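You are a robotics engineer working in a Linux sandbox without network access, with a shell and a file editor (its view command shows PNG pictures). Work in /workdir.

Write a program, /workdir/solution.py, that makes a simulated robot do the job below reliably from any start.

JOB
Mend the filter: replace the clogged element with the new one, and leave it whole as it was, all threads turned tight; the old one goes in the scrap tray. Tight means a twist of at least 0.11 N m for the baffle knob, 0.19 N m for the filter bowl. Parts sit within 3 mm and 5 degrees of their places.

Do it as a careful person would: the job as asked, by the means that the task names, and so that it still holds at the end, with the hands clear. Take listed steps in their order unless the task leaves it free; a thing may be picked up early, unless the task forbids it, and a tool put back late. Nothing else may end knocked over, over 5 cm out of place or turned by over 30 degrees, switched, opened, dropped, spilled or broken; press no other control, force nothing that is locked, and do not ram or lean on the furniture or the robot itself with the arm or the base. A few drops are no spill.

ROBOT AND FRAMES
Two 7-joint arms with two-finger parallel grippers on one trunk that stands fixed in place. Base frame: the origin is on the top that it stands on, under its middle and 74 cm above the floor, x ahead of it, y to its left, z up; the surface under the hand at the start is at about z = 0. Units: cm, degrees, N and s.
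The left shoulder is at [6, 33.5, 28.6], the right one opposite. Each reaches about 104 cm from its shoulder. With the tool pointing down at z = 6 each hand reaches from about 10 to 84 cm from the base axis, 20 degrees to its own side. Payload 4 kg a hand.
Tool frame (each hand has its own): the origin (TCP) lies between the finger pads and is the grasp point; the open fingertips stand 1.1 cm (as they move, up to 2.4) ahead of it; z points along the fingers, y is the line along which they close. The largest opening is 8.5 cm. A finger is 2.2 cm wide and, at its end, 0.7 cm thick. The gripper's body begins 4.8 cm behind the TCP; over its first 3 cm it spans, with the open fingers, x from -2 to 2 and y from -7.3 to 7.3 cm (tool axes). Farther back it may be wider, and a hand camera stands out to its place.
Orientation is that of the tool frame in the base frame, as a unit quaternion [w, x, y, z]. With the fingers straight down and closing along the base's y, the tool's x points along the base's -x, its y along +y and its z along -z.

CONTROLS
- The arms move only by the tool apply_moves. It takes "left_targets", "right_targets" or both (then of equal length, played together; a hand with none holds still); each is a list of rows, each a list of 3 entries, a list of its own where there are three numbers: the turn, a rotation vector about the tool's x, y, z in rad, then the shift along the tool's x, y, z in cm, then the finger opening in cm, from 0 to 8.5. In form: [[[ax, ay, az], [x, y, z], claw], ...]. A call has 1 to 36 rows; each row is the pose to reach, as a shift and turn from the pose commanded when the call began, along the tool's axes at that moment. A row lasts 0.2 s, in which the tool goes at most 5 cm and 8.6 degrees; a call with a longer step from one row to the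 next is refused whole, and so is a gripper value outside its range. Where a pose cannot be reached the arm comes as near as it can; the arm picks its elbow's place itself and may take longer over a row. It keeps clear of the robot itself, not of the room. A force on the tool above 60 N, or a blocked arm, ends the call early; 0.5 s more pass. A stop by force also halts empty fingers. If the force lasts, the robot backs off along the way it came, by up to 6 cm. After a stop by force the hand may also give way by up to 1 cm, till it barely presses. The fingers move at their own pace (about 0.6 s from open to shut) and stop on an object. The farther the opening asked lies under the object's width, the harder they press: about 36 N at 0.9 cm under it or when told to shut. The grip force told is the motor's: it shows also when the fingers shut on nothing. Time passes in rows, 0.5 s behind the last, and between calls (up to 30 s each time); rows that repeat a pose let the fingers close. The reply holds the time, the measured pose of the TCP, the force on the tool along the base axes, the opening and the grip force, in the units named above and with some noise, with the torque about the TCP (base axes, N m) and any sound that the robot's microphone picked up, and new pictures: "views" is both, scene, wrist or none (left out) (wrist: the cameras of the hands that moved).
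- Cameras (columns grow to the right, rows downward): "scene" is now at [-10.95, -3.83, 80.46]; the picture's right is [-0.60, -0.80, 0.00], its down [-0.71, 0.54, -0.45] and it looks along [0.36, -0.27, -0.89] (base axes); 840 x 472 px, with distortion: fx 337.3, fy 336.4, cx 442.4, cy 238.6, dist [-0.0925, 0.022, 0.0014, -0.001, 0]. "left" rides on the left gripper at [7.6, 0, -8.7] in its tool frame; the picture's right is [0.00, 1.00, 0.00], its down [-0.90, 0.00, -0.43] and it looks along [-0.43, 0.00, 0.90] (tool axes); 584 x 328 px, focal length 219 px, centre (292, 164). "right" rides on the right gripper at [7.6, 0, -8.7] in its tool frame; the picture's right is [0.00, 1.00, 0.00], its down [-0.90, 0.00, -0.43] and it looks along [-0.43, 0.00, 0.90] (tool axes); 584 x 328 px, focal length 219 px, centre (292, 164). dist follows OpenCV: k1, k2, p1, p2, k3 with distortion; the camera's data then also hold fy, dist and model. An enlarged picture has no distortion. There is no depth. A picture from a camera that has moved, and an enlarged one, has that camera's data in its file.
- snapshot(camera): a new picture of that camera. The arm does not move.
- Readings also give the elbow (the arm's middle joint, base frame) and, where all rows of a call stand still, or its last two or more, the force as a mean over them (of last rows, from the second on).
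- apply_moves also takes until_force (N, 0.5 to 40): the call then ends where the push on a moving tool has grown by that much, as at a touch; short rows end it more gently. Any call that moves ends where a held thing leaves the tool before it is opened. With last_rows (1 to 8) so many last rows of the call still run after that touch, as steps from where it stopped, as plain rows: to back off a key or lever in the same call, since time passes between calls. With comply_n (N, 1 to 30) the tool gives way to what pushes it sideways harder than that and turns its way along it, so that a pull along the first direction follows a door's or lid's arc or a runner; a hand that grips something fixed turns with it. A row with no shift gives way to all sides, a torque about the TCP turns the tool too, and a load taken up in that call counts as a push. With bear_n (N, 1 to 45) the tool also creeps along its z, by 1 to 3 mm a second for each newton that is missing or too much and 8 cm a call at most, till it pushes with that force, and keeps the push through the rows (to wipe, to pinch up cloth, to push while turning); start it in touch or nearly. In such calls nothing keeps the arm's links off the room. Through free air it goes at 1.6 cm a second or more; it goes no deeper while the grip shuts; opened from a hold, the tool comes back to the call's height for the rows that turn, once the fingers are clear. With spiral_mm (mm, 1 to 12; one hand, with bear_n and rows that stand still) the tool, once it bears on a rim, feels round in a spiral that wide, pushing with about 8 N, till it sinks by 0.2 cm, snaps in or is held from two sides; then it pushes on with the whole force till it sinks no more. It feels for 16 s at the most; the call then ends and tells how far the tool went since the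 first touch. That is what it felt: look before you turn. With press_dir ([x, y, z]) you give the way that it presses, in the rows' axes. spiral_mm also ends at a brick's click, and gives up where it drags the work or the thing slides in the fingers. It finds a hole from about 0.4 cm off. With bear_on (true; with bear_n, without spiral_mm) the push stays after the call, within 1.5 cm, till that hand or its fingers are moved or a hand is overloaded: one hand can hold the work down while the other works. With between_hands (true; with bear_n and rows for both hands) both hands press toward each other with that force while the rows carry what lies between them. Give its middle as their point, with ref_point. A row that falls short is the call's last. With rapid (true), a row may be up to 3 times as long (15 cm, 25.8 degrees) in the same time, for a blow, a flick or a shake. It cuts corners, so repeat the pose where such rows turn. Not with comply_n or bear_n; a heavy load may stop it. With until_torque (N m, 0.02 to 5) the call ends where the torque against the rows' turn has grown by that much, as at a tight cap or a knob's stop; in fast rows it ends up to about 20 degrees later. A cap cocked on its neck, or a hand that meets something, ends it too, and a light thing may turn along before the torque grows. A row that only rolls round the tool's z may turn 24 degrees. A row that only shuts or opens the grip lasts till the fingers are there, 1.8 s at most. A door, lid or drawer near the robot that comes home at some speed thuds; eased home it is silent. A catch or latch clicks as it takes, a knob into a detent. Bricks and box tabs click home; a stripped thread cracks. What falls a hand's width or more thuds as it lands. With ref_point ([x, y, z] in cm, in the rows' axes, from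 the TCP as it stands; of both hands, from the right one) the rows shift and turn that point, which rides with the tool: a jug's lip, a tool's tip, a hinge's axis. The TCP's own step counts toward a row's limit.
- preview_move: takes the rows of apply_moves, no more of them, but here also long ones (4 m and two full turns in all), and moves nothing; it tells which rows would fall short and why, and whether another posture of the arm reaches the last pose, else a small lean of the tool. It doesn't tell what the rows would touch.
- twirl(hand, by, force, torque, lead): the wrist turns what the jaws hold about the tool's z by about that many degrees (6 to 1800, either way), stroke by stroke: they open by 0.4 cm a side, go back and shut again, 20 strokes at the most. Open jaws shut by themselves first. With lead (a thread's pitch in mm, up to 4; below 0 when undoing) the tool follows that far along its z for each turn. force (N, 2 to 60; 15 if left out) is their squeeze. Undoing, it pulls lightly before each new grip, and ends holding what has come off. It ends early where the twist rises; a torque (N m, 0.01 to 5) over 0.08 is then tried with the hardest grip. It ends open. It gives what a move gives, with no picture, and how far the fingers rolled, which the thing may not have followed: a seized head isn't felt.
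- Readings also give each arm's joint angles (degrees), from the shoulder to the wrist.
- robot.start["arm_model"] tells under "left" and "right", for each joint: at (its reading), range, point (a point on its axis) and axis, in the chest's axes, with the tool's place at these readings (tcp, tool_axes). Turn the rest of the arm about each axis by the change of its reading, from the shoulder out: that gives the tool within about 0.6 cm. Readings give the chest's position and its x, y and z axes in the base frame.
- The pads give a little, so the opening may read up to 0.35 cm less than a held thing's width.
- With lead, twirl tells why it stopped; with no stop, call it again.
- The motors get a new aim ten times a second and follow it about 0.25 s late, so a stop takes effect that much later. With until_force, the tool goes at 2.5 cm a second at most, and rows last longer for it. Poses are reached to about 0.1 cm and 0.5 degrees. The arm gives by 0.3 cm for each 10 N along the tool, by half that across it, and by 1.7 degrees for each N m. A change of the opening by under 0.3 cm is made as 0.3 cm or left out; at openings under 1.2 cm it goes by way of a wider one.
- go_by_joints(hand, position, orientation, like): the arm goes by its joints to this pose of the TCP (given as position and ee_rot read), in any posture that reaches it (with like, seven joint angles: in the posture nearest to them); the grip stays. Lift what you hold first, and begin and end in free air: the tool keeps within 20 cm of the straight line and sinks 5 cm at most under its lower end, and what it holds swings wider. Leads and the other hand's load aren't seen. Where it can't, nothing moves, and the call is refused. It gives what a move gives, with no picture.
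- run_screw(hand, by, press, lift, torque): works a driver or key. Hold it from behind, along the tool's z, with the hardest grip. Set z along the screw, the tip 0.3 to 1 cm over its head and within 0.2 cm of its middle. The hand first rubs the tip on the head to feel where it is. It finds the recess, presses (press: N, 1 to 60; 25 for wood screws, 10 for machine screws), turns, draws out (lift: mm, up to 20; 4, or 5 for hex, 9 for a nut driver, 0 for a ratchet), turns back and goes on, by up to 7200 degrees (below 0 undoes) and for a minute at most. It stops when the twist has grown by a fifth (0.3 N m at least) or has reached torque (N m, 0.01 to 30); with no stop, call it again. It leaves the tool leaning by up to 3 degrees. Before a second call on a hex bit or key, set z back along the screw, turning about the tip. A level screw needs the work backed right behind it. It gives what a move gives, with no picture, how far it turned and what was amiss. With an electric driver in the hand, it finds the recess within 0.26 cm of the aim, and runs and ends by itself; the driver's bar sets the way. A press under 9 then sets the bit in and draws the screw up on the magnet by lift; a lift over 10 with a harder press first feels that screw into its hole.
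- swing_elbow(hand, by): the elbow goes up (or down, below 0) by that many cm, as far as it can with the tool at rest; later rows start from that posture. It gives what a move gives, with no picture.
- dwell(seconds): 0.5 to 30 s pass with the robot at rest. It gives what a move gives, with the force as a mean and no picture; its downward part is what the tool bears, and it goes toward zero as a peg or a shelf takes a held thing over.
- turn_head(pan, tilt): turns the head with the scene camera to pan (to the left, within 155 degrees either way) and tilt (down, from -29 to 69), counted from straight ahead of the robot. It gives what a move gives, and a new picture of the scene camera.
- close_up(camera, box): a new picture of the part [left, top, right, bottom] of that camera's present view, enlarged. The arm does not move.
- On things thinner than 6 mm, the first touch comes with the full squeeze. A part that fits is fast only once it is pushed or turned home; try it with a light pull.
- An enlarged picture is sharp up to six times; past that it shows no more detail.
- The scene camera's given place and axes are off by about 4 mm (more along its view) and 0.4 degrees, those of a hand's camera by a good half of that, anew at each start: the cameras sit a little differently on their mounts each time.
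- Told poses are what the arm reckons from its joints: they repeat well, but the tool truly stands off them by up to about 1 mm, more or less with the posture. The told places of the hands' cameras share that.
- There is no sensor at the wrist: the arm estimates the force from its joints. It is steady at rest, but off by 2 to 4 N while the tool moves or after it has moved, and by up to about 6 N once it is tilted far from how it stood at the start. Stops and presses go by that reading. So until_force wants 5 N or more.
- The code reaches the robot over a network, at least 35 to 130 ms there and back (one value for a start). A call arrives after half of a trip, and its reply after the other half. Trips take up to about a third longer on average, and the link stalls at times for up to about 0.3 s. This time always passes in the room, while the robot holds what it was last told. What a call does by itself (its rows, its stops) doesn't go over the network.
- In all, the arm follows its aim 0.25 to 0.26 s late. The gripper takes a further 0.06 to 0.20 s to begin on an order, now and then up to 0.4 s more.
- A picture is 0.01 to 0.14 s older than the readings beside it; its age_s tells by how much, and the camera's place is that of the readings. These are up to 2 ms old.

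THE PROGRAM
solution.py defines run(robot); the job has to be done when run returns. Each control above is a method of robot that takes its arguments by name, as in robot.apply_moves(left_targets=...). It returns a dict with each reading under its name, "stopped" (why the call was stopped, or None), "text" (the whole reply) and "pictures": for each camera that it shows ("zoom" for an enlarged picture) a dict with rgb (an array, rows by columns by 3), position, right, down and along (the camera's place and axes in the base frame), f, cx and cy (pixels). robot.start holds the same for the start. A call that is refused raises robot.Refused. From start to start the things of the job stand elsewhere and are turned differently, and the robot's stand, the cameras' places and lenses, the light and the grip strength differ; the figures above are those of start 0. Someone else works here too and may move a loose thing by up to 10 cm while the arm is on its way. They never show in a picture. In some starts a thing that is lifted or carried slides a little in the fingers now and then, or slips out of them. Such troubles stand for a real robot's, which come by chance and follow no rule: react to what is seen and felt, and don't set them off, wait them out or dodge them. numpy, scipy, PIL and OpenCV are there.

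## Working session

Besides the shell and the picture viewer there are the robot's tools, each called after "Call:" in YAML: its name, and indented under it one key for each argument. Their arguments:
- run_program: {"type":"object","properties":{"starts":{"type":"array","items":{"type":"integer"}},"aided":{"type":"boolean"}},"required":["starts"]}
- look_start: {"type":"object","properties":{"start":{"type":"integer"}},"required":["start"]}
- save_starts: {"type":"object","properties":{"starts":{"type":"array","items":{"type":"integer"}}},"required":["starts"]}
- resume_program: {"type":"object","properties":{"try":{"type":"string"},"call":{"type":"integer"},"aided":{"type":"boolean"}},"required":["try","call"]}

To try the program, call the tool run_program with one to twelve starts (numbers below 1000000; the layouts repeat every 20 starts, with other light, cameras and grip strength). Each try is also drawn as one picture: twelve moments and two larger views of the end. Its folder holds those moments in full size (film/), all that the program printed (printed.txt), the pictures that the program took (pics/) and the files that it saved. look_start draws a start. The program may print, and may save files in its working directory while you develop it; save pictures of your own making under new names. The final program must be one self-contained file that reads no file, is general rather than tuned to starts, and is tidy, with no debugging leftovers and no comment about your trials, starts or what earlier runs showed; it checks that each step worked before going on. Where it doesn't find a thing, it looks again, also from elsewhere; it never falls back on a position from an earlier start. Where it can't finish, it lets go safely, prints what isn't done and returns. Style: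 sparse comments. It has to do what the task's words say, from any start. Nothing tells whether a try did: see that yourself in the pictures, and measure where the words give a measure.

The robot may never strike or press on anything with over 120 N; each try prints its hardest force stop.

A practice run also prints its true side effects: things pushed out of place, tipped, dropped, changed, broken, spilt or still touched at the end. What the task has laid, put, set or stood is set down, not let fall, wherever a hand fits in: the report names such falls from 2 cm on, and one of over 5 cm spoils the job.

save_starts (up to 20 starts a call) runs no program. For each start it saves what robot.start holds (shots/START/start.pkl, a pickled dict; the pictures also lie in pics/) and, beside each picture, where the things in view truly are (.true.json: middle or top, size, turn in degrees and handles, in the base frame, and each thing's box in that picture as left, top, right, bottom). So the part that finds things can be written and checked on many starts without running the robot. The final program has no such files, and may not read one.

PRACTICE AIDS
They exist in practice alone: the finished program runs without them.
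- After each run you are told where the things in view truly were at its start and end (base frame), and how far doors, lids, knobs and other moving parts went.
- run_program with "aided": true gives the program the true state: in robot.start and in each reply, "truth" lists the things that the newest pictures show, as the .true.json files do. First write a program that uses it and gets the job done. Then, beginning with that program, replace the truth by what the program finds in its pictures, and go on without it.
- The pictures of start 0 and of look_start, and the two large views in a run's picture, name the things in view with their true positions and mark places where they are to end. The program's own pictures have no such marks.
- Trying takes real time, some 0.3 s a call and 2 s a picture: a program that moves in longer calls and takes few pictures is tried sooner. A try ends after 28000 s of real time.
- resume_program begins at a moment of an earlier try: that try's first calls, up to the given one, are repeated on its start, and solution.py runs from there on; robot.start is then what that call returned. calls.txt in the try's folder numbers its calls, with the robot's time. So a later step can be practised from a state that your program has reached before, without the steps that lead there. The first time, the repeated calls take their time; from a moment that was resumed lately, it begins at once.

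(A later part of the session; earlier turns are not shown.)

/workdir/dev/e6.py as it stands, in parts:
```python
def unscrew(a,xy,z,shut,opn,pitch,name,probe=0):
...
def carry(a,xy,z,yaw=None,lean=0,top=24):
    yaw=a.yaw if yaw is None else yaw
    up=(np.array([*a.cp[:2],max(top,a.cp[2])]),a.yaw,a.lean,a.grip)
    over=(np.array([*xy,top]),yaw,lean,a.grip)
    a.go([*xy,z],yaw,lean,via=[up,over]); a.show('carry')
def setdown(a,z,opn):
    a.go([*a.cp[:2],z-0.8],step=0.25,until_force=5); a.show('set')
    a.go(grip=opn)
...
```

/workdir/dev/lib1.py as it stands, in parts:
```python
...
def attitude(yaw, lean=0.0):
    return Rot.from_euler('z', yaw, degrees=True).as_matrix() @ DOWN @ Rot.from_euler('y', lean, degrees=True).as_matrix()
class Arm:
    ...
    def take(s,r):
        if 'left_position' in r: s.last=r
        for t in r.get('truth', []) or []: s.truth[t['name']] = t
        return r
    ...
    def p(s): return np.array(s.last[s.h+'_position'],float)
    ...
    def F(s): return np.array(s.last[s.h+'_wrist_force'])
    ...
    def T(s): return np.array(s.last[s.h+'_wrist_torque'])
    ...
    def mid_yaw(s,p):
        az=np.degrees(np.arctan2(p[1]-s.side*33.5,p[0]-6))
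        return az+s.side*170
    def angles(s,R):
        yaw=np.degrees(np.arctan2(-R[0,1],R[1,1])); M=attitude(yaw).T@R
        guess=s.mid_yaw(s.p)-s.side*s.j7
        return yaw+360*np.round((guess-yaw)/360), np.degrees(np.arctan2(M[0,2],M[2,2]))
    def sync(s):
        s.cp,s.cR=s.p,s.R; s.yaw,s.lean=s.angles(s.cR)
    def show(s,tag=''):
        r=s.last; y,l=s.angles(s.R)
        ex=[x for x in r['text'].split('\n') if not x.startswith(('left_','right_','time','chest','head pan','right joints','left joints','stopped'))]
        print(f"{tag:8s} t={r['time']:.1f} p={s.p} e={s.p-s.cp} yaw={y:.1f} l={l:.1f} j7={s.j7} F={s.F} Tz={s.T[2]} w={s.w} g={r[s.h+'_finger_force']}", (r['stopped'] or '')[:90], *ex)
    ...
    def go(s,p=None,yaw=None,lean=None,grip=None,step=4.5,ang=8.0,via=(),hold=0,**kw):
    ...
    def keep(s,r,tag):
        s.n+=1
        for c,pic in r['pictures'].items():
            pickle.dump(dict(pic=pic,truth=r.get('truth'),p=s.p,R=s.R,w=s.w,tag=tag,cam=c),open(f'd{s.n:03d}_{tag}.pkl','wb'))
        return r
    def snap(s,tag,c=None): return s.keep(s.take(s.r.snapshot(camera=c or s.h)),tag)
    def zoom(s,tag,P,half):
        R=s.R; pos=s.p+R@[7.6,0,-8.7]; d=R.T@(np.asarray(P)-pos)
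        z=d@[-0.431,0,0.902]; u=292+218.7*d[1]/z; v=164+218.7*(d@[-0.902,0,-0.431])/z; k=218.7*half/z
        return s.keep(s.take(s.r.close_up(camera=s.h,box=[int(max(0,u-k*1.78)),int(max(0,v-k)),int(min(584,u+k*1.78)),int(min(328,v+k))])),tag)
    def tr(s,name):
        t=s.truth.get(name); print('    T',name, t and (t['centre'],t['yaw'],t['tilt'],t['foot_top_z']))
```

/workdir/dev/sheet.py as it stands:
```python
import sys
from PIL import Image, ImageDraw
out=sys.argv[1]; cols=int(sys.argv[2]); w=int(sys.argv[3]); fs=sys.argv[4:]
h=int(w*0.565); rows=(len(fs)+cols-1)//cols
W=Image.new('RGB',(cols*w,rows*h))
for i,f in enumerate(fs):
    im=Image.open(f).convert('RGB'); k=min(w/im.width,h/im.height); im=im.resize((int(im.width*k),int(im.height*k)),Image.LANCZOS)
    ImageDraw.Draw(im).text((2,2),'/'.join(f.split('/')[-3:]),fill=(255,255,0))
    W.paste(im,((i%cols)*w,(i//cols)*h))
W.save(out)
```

View /tmp/a.png

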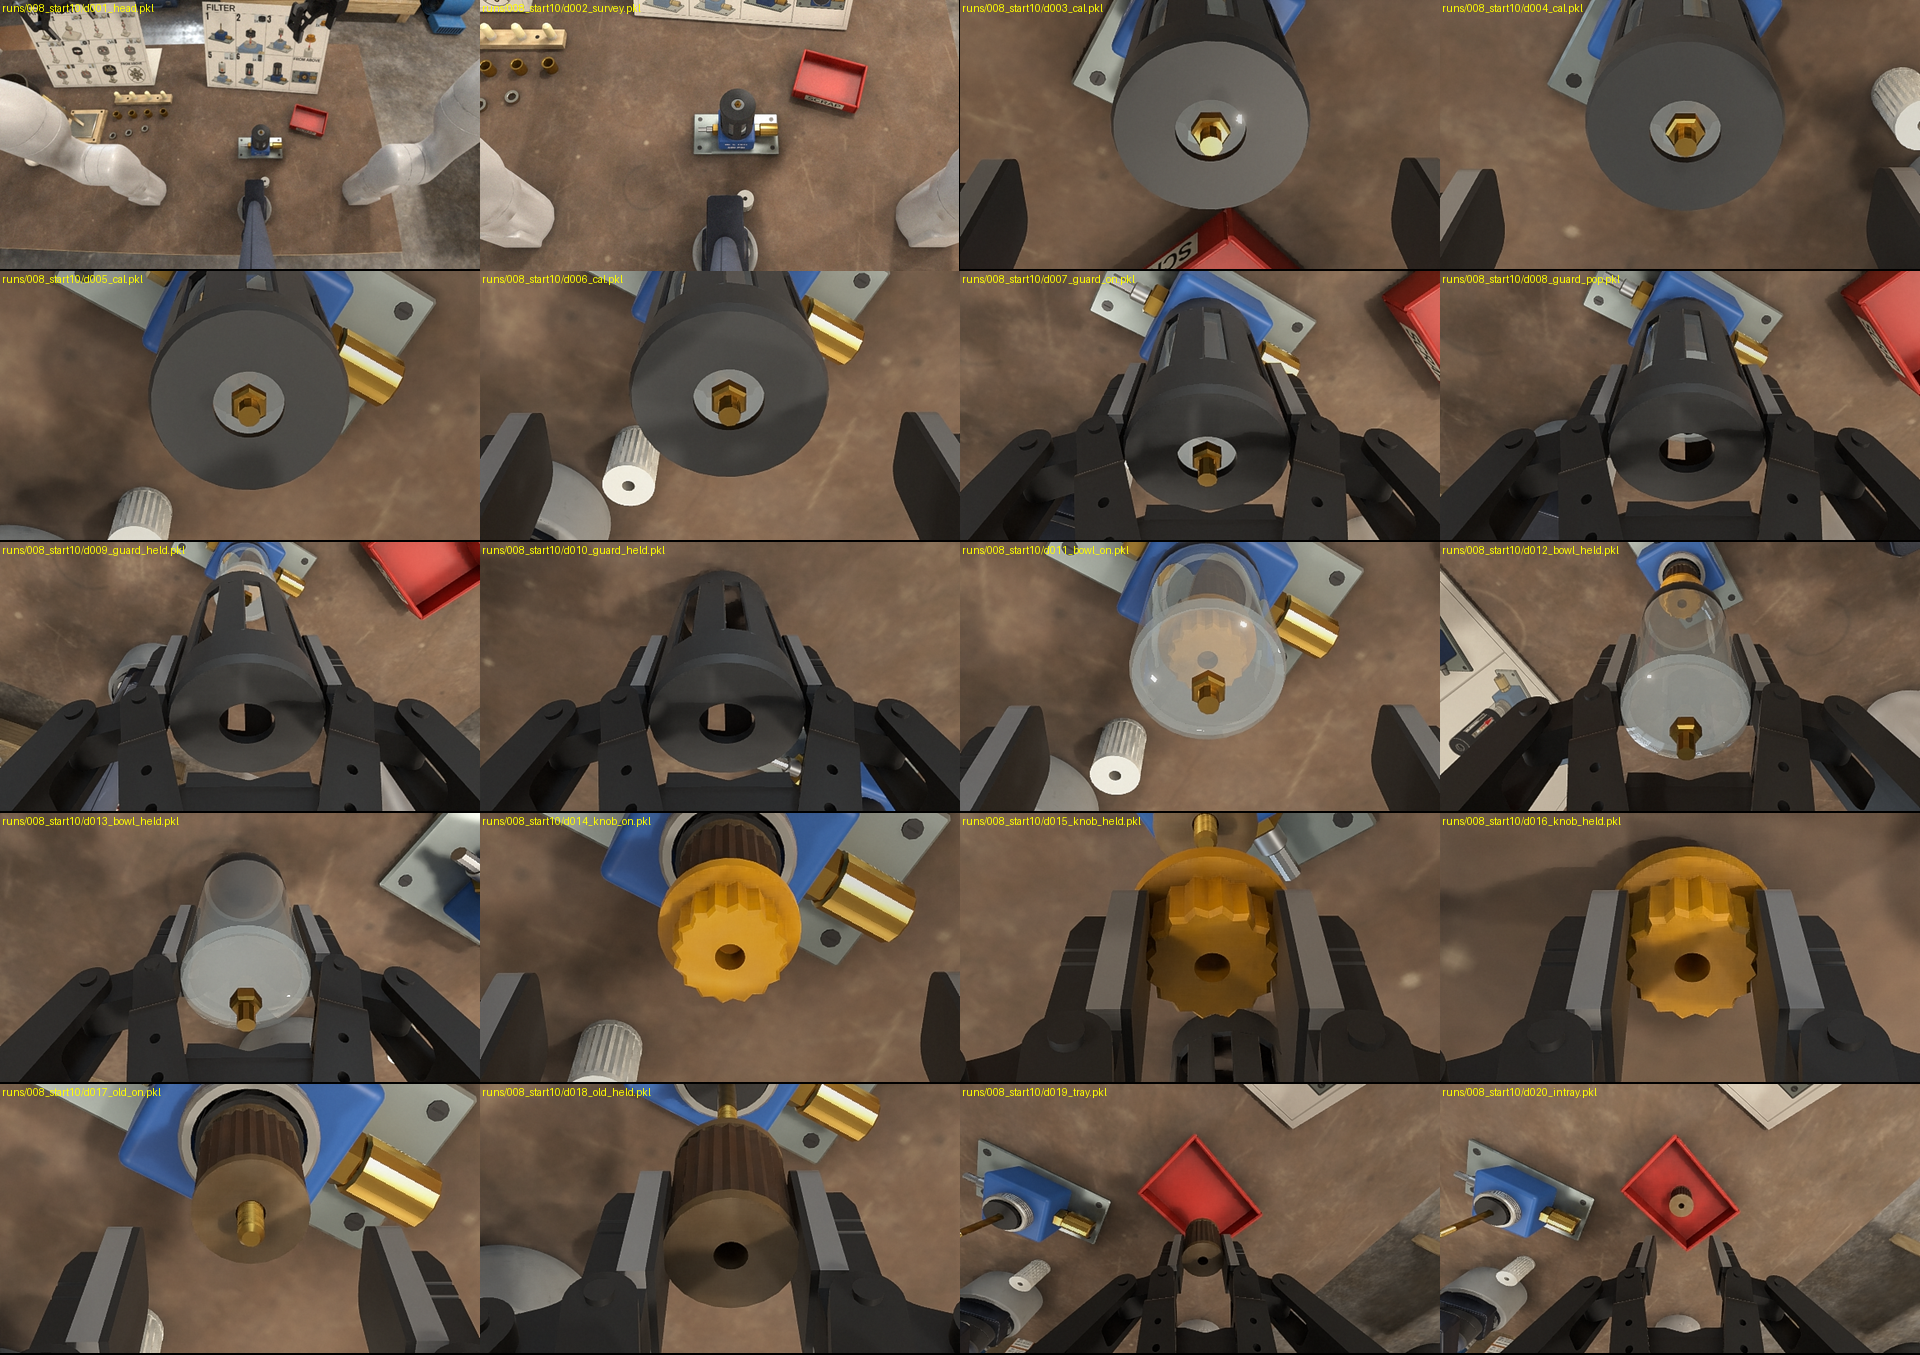

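View /tmp/b.png

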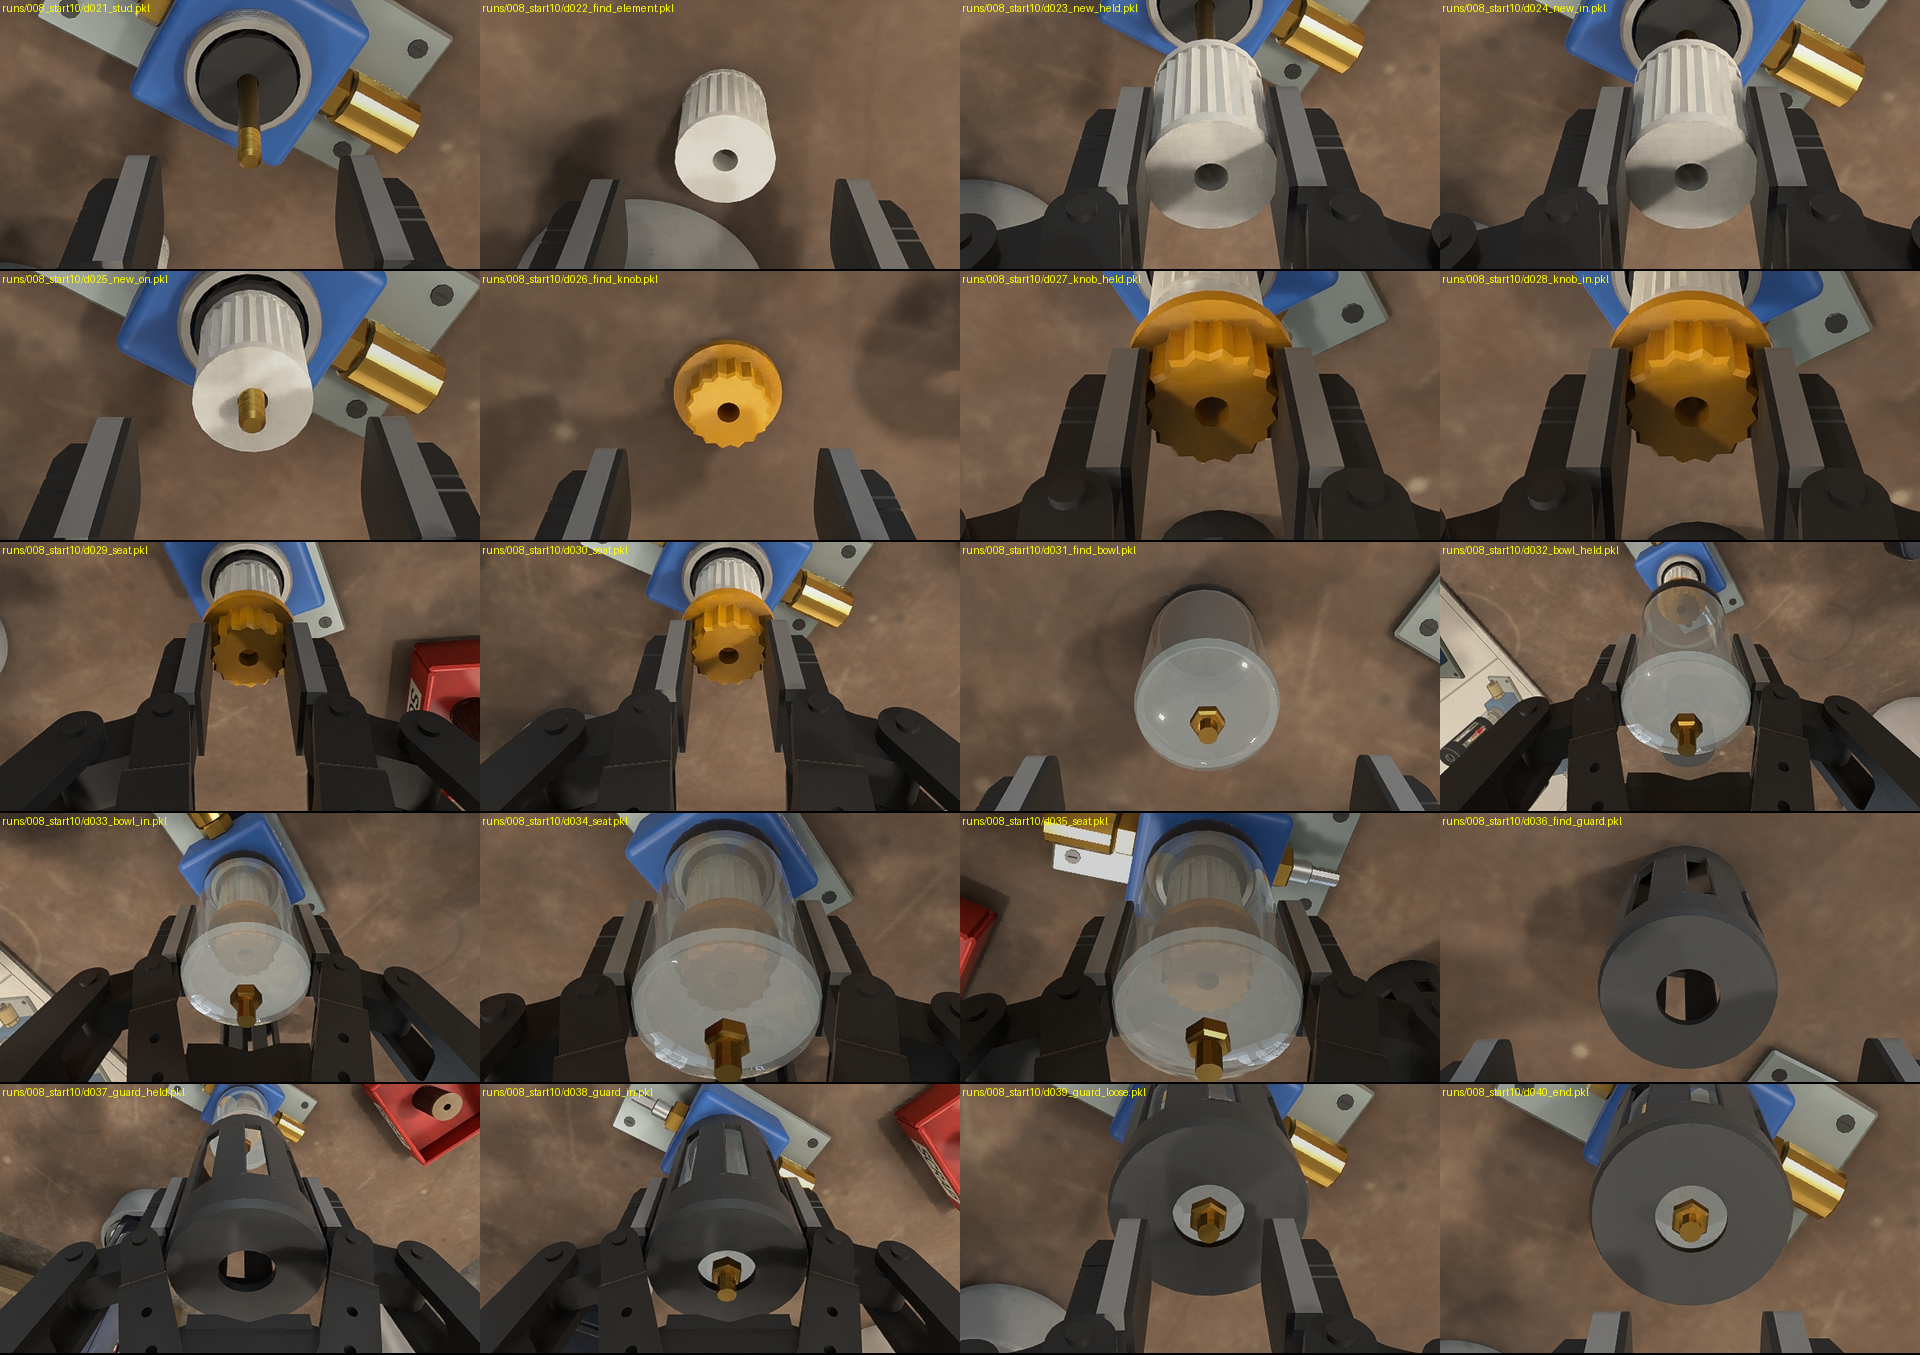

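Call:
save_starts:
  starts: [100,101,102,103,104,105,106,107,108,109,110,111,112,113,114,115,116,117,118,119]

```text
shots/100: start.pkl, pics/000_scene.true.json, pics/000_right.true.json, pics/000_left.true.json
shots/101: start.pkl, pics/000_scene.true.json, pics/000_right.true.json, pics/000_left.true.json
shots/102: start.pkl, pics/000_scene.true.json, pics/000_right.true.json, pics/000_left.true.json
shots/103: start.pkl, pics/000_scene.true.json, pics/000_right.true.json, pics/000_left.true.json
shots/104: start.pkl, pics/000_scene.true.json, pics/000_right.true.json, pics/000_left.true.json
shots/105: start.pkl, pics/000_scene.true.json, pics/000_right.true.json, pics/000_left.true.json
shots/106: start.pkl, pics/000_scene.true.json, pics/000_right.true.json, pics/000_left.true.json
shots/107: start.pkl, pics/000_scene.true.json, pics/000_right.true.json, pics/000_left.true.json
shots/108: start.pkl, pics/000_scene.true.json, pics/000_right.true.json, pics/000_left.true.json
shots/109: start.pkl, pics/000_scene.true.json, pics/000_right.true.json, pics/000_left.true.json
shots/110: start.pkl, pics/000_scene.true.json, pics/000_right.true.json, pics/000_left.true.json
shots/111: start.pkl, pics/000_scene.true.json, pics/000_right.true.json, pics/000_left.true.json
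shots/112: start.pkl, pics/000_scene.true.json, pics/000_right.true.json, pics/000_left.true.json
shots/113: start.pkl, pics/000_scene.true.json, pics/000_right.true.json, pics/000_left.true.json
shots/114: start.pkl, pics/000_scene.true.json, pics/000_right.true.json, pics/000_left.true.json
shots/115: start.pkl, pics/000_scene.true.json, pics/000_right.true.json, pics/000_left.true.json
shots/116: start.pkl, pics/000_scene.true.json, pics/000_right.true.json, pics/000_left.true.json
shots/117: start.pkl, pics/000_scene.true.json, pics/000_right.true.json, pics/000_left.true.json
shots/118: start.pkl, pics/000_scene.true.json, pics/000_right.true.json, pics/000_left.true.json
shots/119: start.pkl, pics/000_scene.true.json, pics/000_right.true.json, pics/000_left.true.json
```

```bash
cd /workdir && python3 dev/sheet.py /tmp/a.png 4 480 shots/1{00,01,02,03,04,05,06,07,08,09,10,11,12,13,14,15,16,17,18,19}/pics/000_scene.png; python3 - <<'E'
import pickle,json
s=pickle.load(open('shots/0/start.pkl','rb'))
print(s.keys())
for j in s['arm_model']['right']['joints'] if 'joints' in s['arm_model']['right'] else s['arm_model']['right']: print(j)
for k in (0,100,3,103):
    print(k,[(t['name'],t.get('centre',t.get('top'))) for t in json.load(open(f'shots/{k}/pics/000_scene.true.json'))['things'][:5]])
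E
```

```text
dict_keys(['stopped', 'text', 'time', 'left_position', 'left_ee_rot', 'left_wrist_force', 'left_wrist_torque', 'left_gripper_width', 'left_finger_force', 'left_joint angles', 'left_elbow', 'right_position', 'right_ee_rot', 'right_wrist_force', 'right_wrist_torque', 'right_gripper_width', 'right_finger_force', 'right_joint angles', 'right_elbow', 'chest position', 'chest axes', 'head pan, tilt', 'pictures', 'arm_model'])
at
range
point
axis
slides
tcp
tool_axes
0 [('new element', [40.1, 0.9, 1.8]), ('filter bowl', [26.0, -2.0, 9.2]), ('bowl guard', [26.0, -2.0, 8.8]), ('scrap tray', [12.7, -3.9, 0.4]), ('leaflet', [57.7, -5.3, 13.3])]
100 [('new element', [40.1, 0.9, 1.8]), ('filter bowl', [26.0, -2.0, 9.2]), ('bowl guard', [26.0, -2.0, 8.8]), ('scrap tray', [12.7, -3.9, 0.4]), ('leaflet', [57.7, -5.3, 13.3])]
3 [('new element', [31.6, -1.5, 1.8]), ('filter bowl', [21.0, -7.0, 9.2]), ('bowl guard', [21.0, -7.0, 8.8]), ('scrap tray', [38.7, -18.8, 0.4]), ('scrap tray', [38.7, -18.8, 1.4])]
103 [('new element', [31.6, -1.5, 1.8]), ('filter bowl', [21.0, -7.0, 9.2]), ('bowl guard', [21.0, -7.0, 8.8]), ('scrap tray', [38.7, -18.8, 0.4]), ('leaflet', [57.3, 4.1, 13.3])]
```

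View /tmp/a.png

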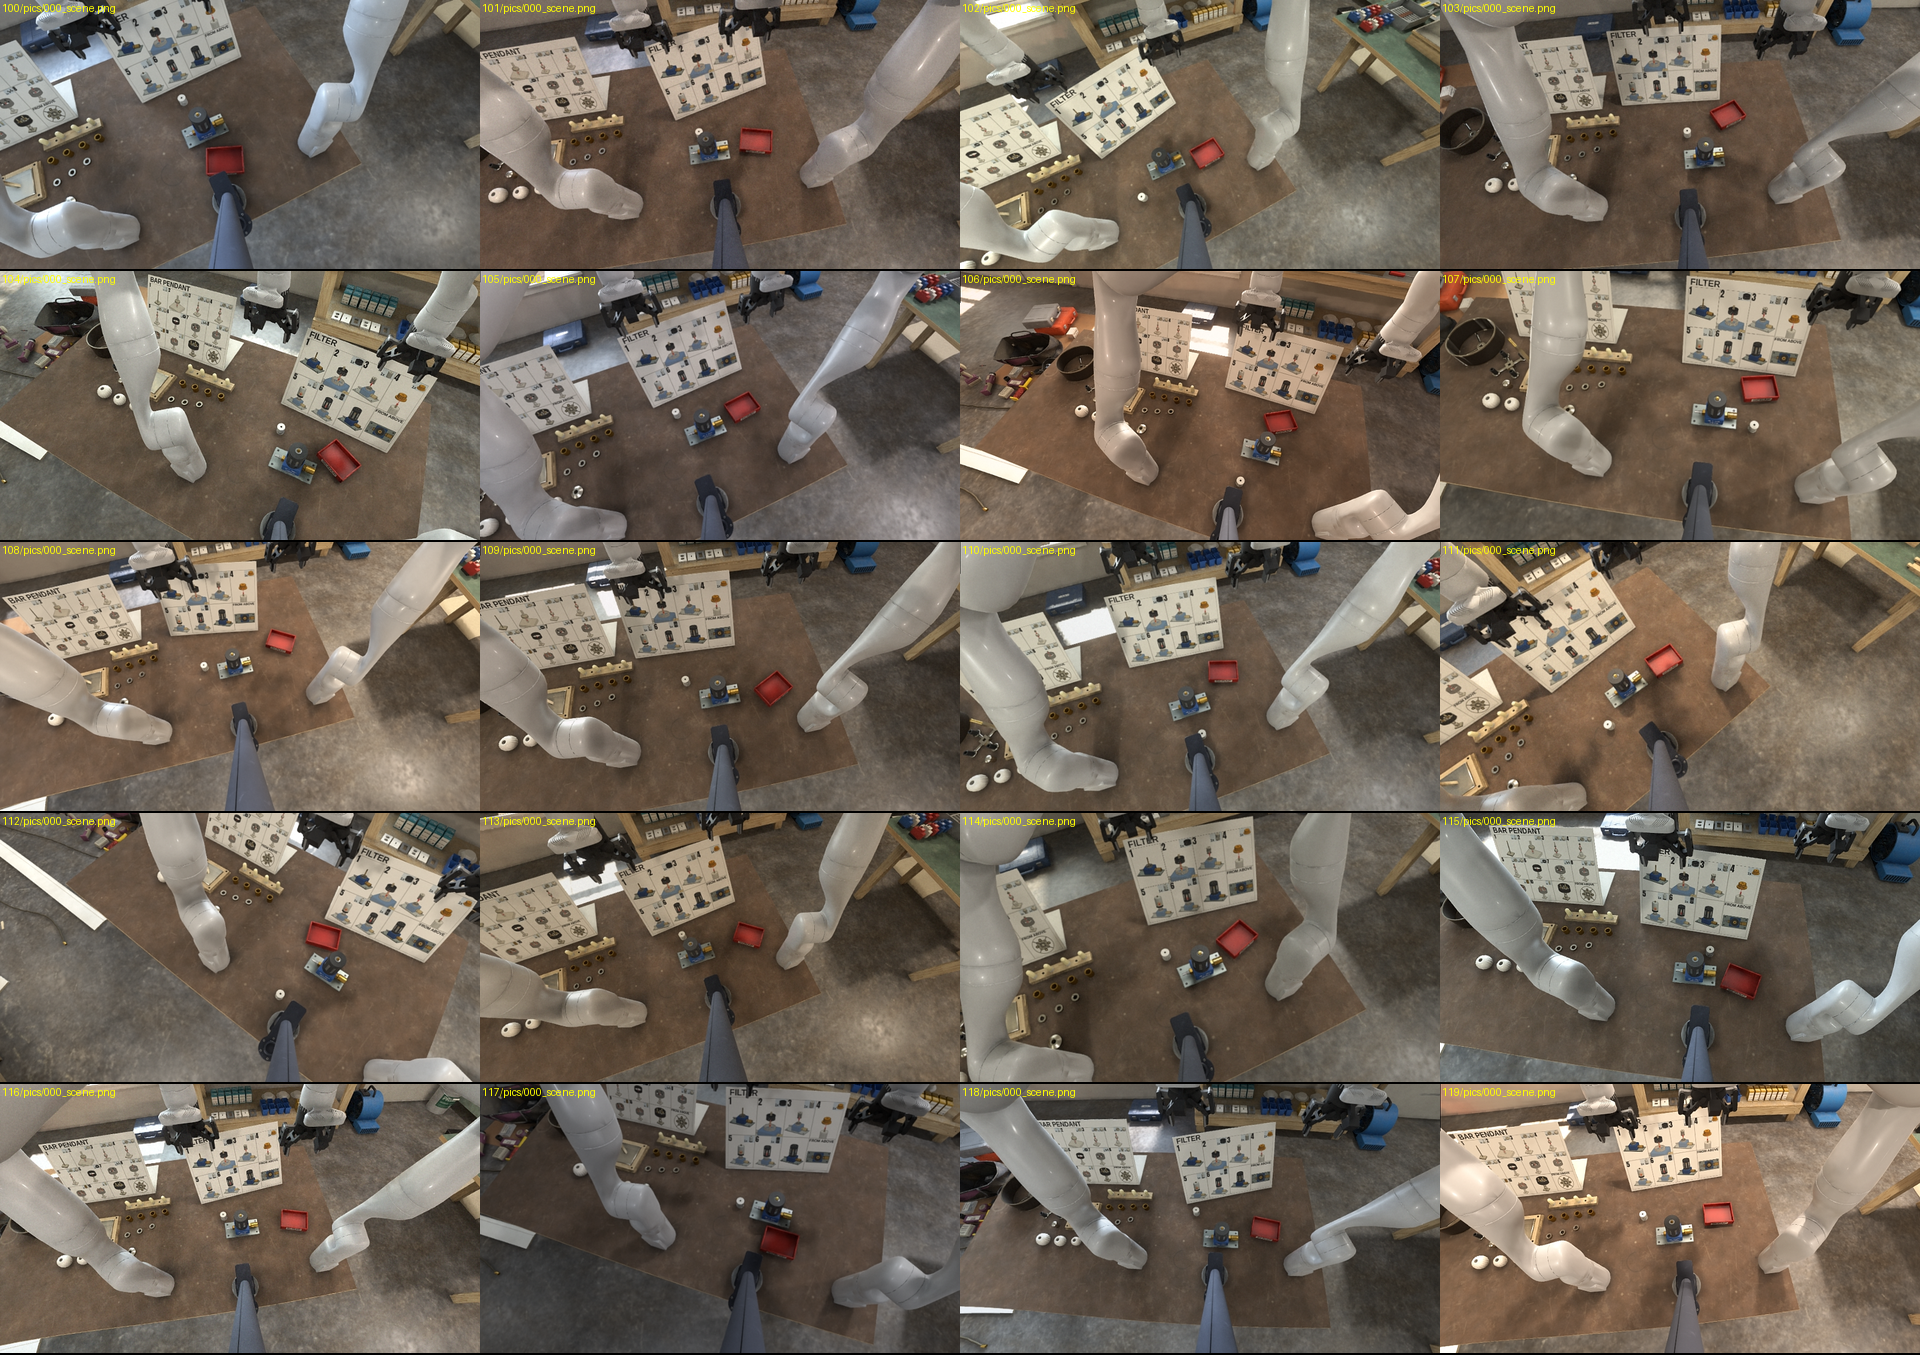

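```bash
cd /workdir && python3 - <<'E'
import pickle
s=pickle.load(open('shots/0/start.pkl','rb'))
print(s['arm_model']['right']['range'])
E
sed -n '1,/^def run/p' dev/e6.py | head -n -1 > dev/e6f.py
cat > dev/e7.py <<'E'
def brief(a,tag):
    r=a.last; y,l=a.angles(a.R)
    h=[x for x in r['text'].split('\n') if 'heard' in x]
    print(f"{tag} z={a.p[2]:.2f} yaw={y:.1f} Fz={a.F[2]} Tz={a.T[2]} w={a.w} g={r['right_finger_force']}",(r['stopped'] or '')[:30],*h)
def mean_t(a,n=4,d=0.5):
    v=[]
    for i in range(n):
        a.take(a.r.dwell(seconds=d)); v.append(float(a.T[2]))
    return v
def run(robot):
    L=Arm(robot,'left'); a=Arm(robot,'right')
    L.go([36,42,41],L.mid_yaw([36,42])-min(L.j7,140),via=[(np.array([*L.cp[:2],max(L.cp[2],36)]),L.yaw,0,8.5)])
    a.take(L.last); a.go([min(a.cp[0],38),a.cp[1],42])
    q=Rot.from_matrix(attitude(-150)).as_quat()
    a.take(robot.go_by_joints(hand='right',position=[36,-14,38],orientation=[q[3],q[0],q[1],q[2]],like=[10,10,-30,90,8,80,-20])); a.sync()
    a.keep(a.take(robot.turn_head(pan=0,tilt=66)),'head')
    xy=np.array(a.truth['bowl guard']['centre'][:2]); Y=-150
    SG,SB=xy+[0,24],xy+[-8,16]
    a.go([*xy,17],Y); a.go([*xy,10.3],step=2); a.go(grip=4.6)
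    a.go([*xy,12.3],step=0.3); brief(a,'pop'); a.go([*xy,14],step=1)
    a.go([*xy,9.0],step=0.3,until_force=12); brief(a,'back'); a.tr('bowl guard')
    for k in range(8):
        a.go(a.cp-[0,0,0.2]); brief(a,'push')
        if 'click' in a.last['text']: break
    a.zoom('guard_in',a.p,5.5); a.tr('bowl guard')
    a.go(grip=8.5); a.go([*xy,10.3]); a.go(grip=4.6)
    for k in range(6):
        a.go(a.cp+[0,0,0.2]); brief(a,'pull')
    a.go([*xy,21.5],step=1.2); carry(a,SG,6.6,top=21.5); setdown(a,5.7,8.5)
    carry(a,xy,16,top=17); a.go([*xy,10.3],step=2,grip=6.2)
    print('free',mean_t(a),mean_t(a,3,2))
    a.go(grip=3.8); print('grip',mean_t(a))
    for k in range(8):
        a.go(yaw=a.yaw+5); brief(a,'undo')
    a.go(yaw=a.yaw+60,ang=12); a.snap('b'); a.tr('filter bowl')
    a.go(yaw=a.yaw-150,ang=12,until_torque=0.25); brief(a,'stop'); print(mean_t(a)); a.snap('b'); a.tr('filter bowl')
    for k in range(16):
        a.go(yaw=a.yaw-8); brief(a,'more')
        if 'crack' in a.last['text']: break
    a.snap('b'); a.tr('filter bowl')
    a.go(grip=6.0); a.go([*xy,10.3]); print('free',mean_t(a))
    a.go(yaw=a.yaw-a.j7-160,ang=13)
    unscrew(a,xy,10.3,3.8,6.0,0.2,'filter bowl')
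    a.go([*xy,19],step=1.5); carry(a,SB,6.6,Y,top=19); setdown(a,5.7,7.5)
    carry(a,xy,14.5,top=17); a.go([*xy,12.45],step=2,grip=4); print('free',mean_t(a))
    a.go(grip=1.6); print('grip',mean_t(a))
    for k in range(8):
        a.go(yaw=a.yaw+5); brief(a,'undo')
    a.go(yaw=a.yaw+60,ang=12); a.snap('k'); a.tr('baffle knob')
    a.go(yaw=a.yaw-150,ang=12,until_torque=0.2); brief(a,'stop'); print(mean_t(a)); a.snap('k'); a.tr('baffle knob')
    for k in range(10):
        a.go(yaw=a.yaw-8); brief(a,'more')
        if 'crack' in a.last['text']: break
    a.snap('k'); a.tr('baffle knob')
    a.go(yaw=a.yaw+130,ang=12); a.snap('k'); a.tr('baffle knob')
    a.take(robot.twirl(hand='right',by=200,torque=0.2,lead=1)); a.sync(); a.show('twirl'); a.snap('k'); a.tr('baffle knob')
E
cat dev/lib1.py dev/e6f.py dev/e7.py > solution.py
```

```text
[[-175.0, 175.0], [-126.0, 126.0], [-175.0, 175.0], [2.0, 145.0], [-175.0, 175.0], [-117.0, 117.0], [-175.0, 175.0]]
```

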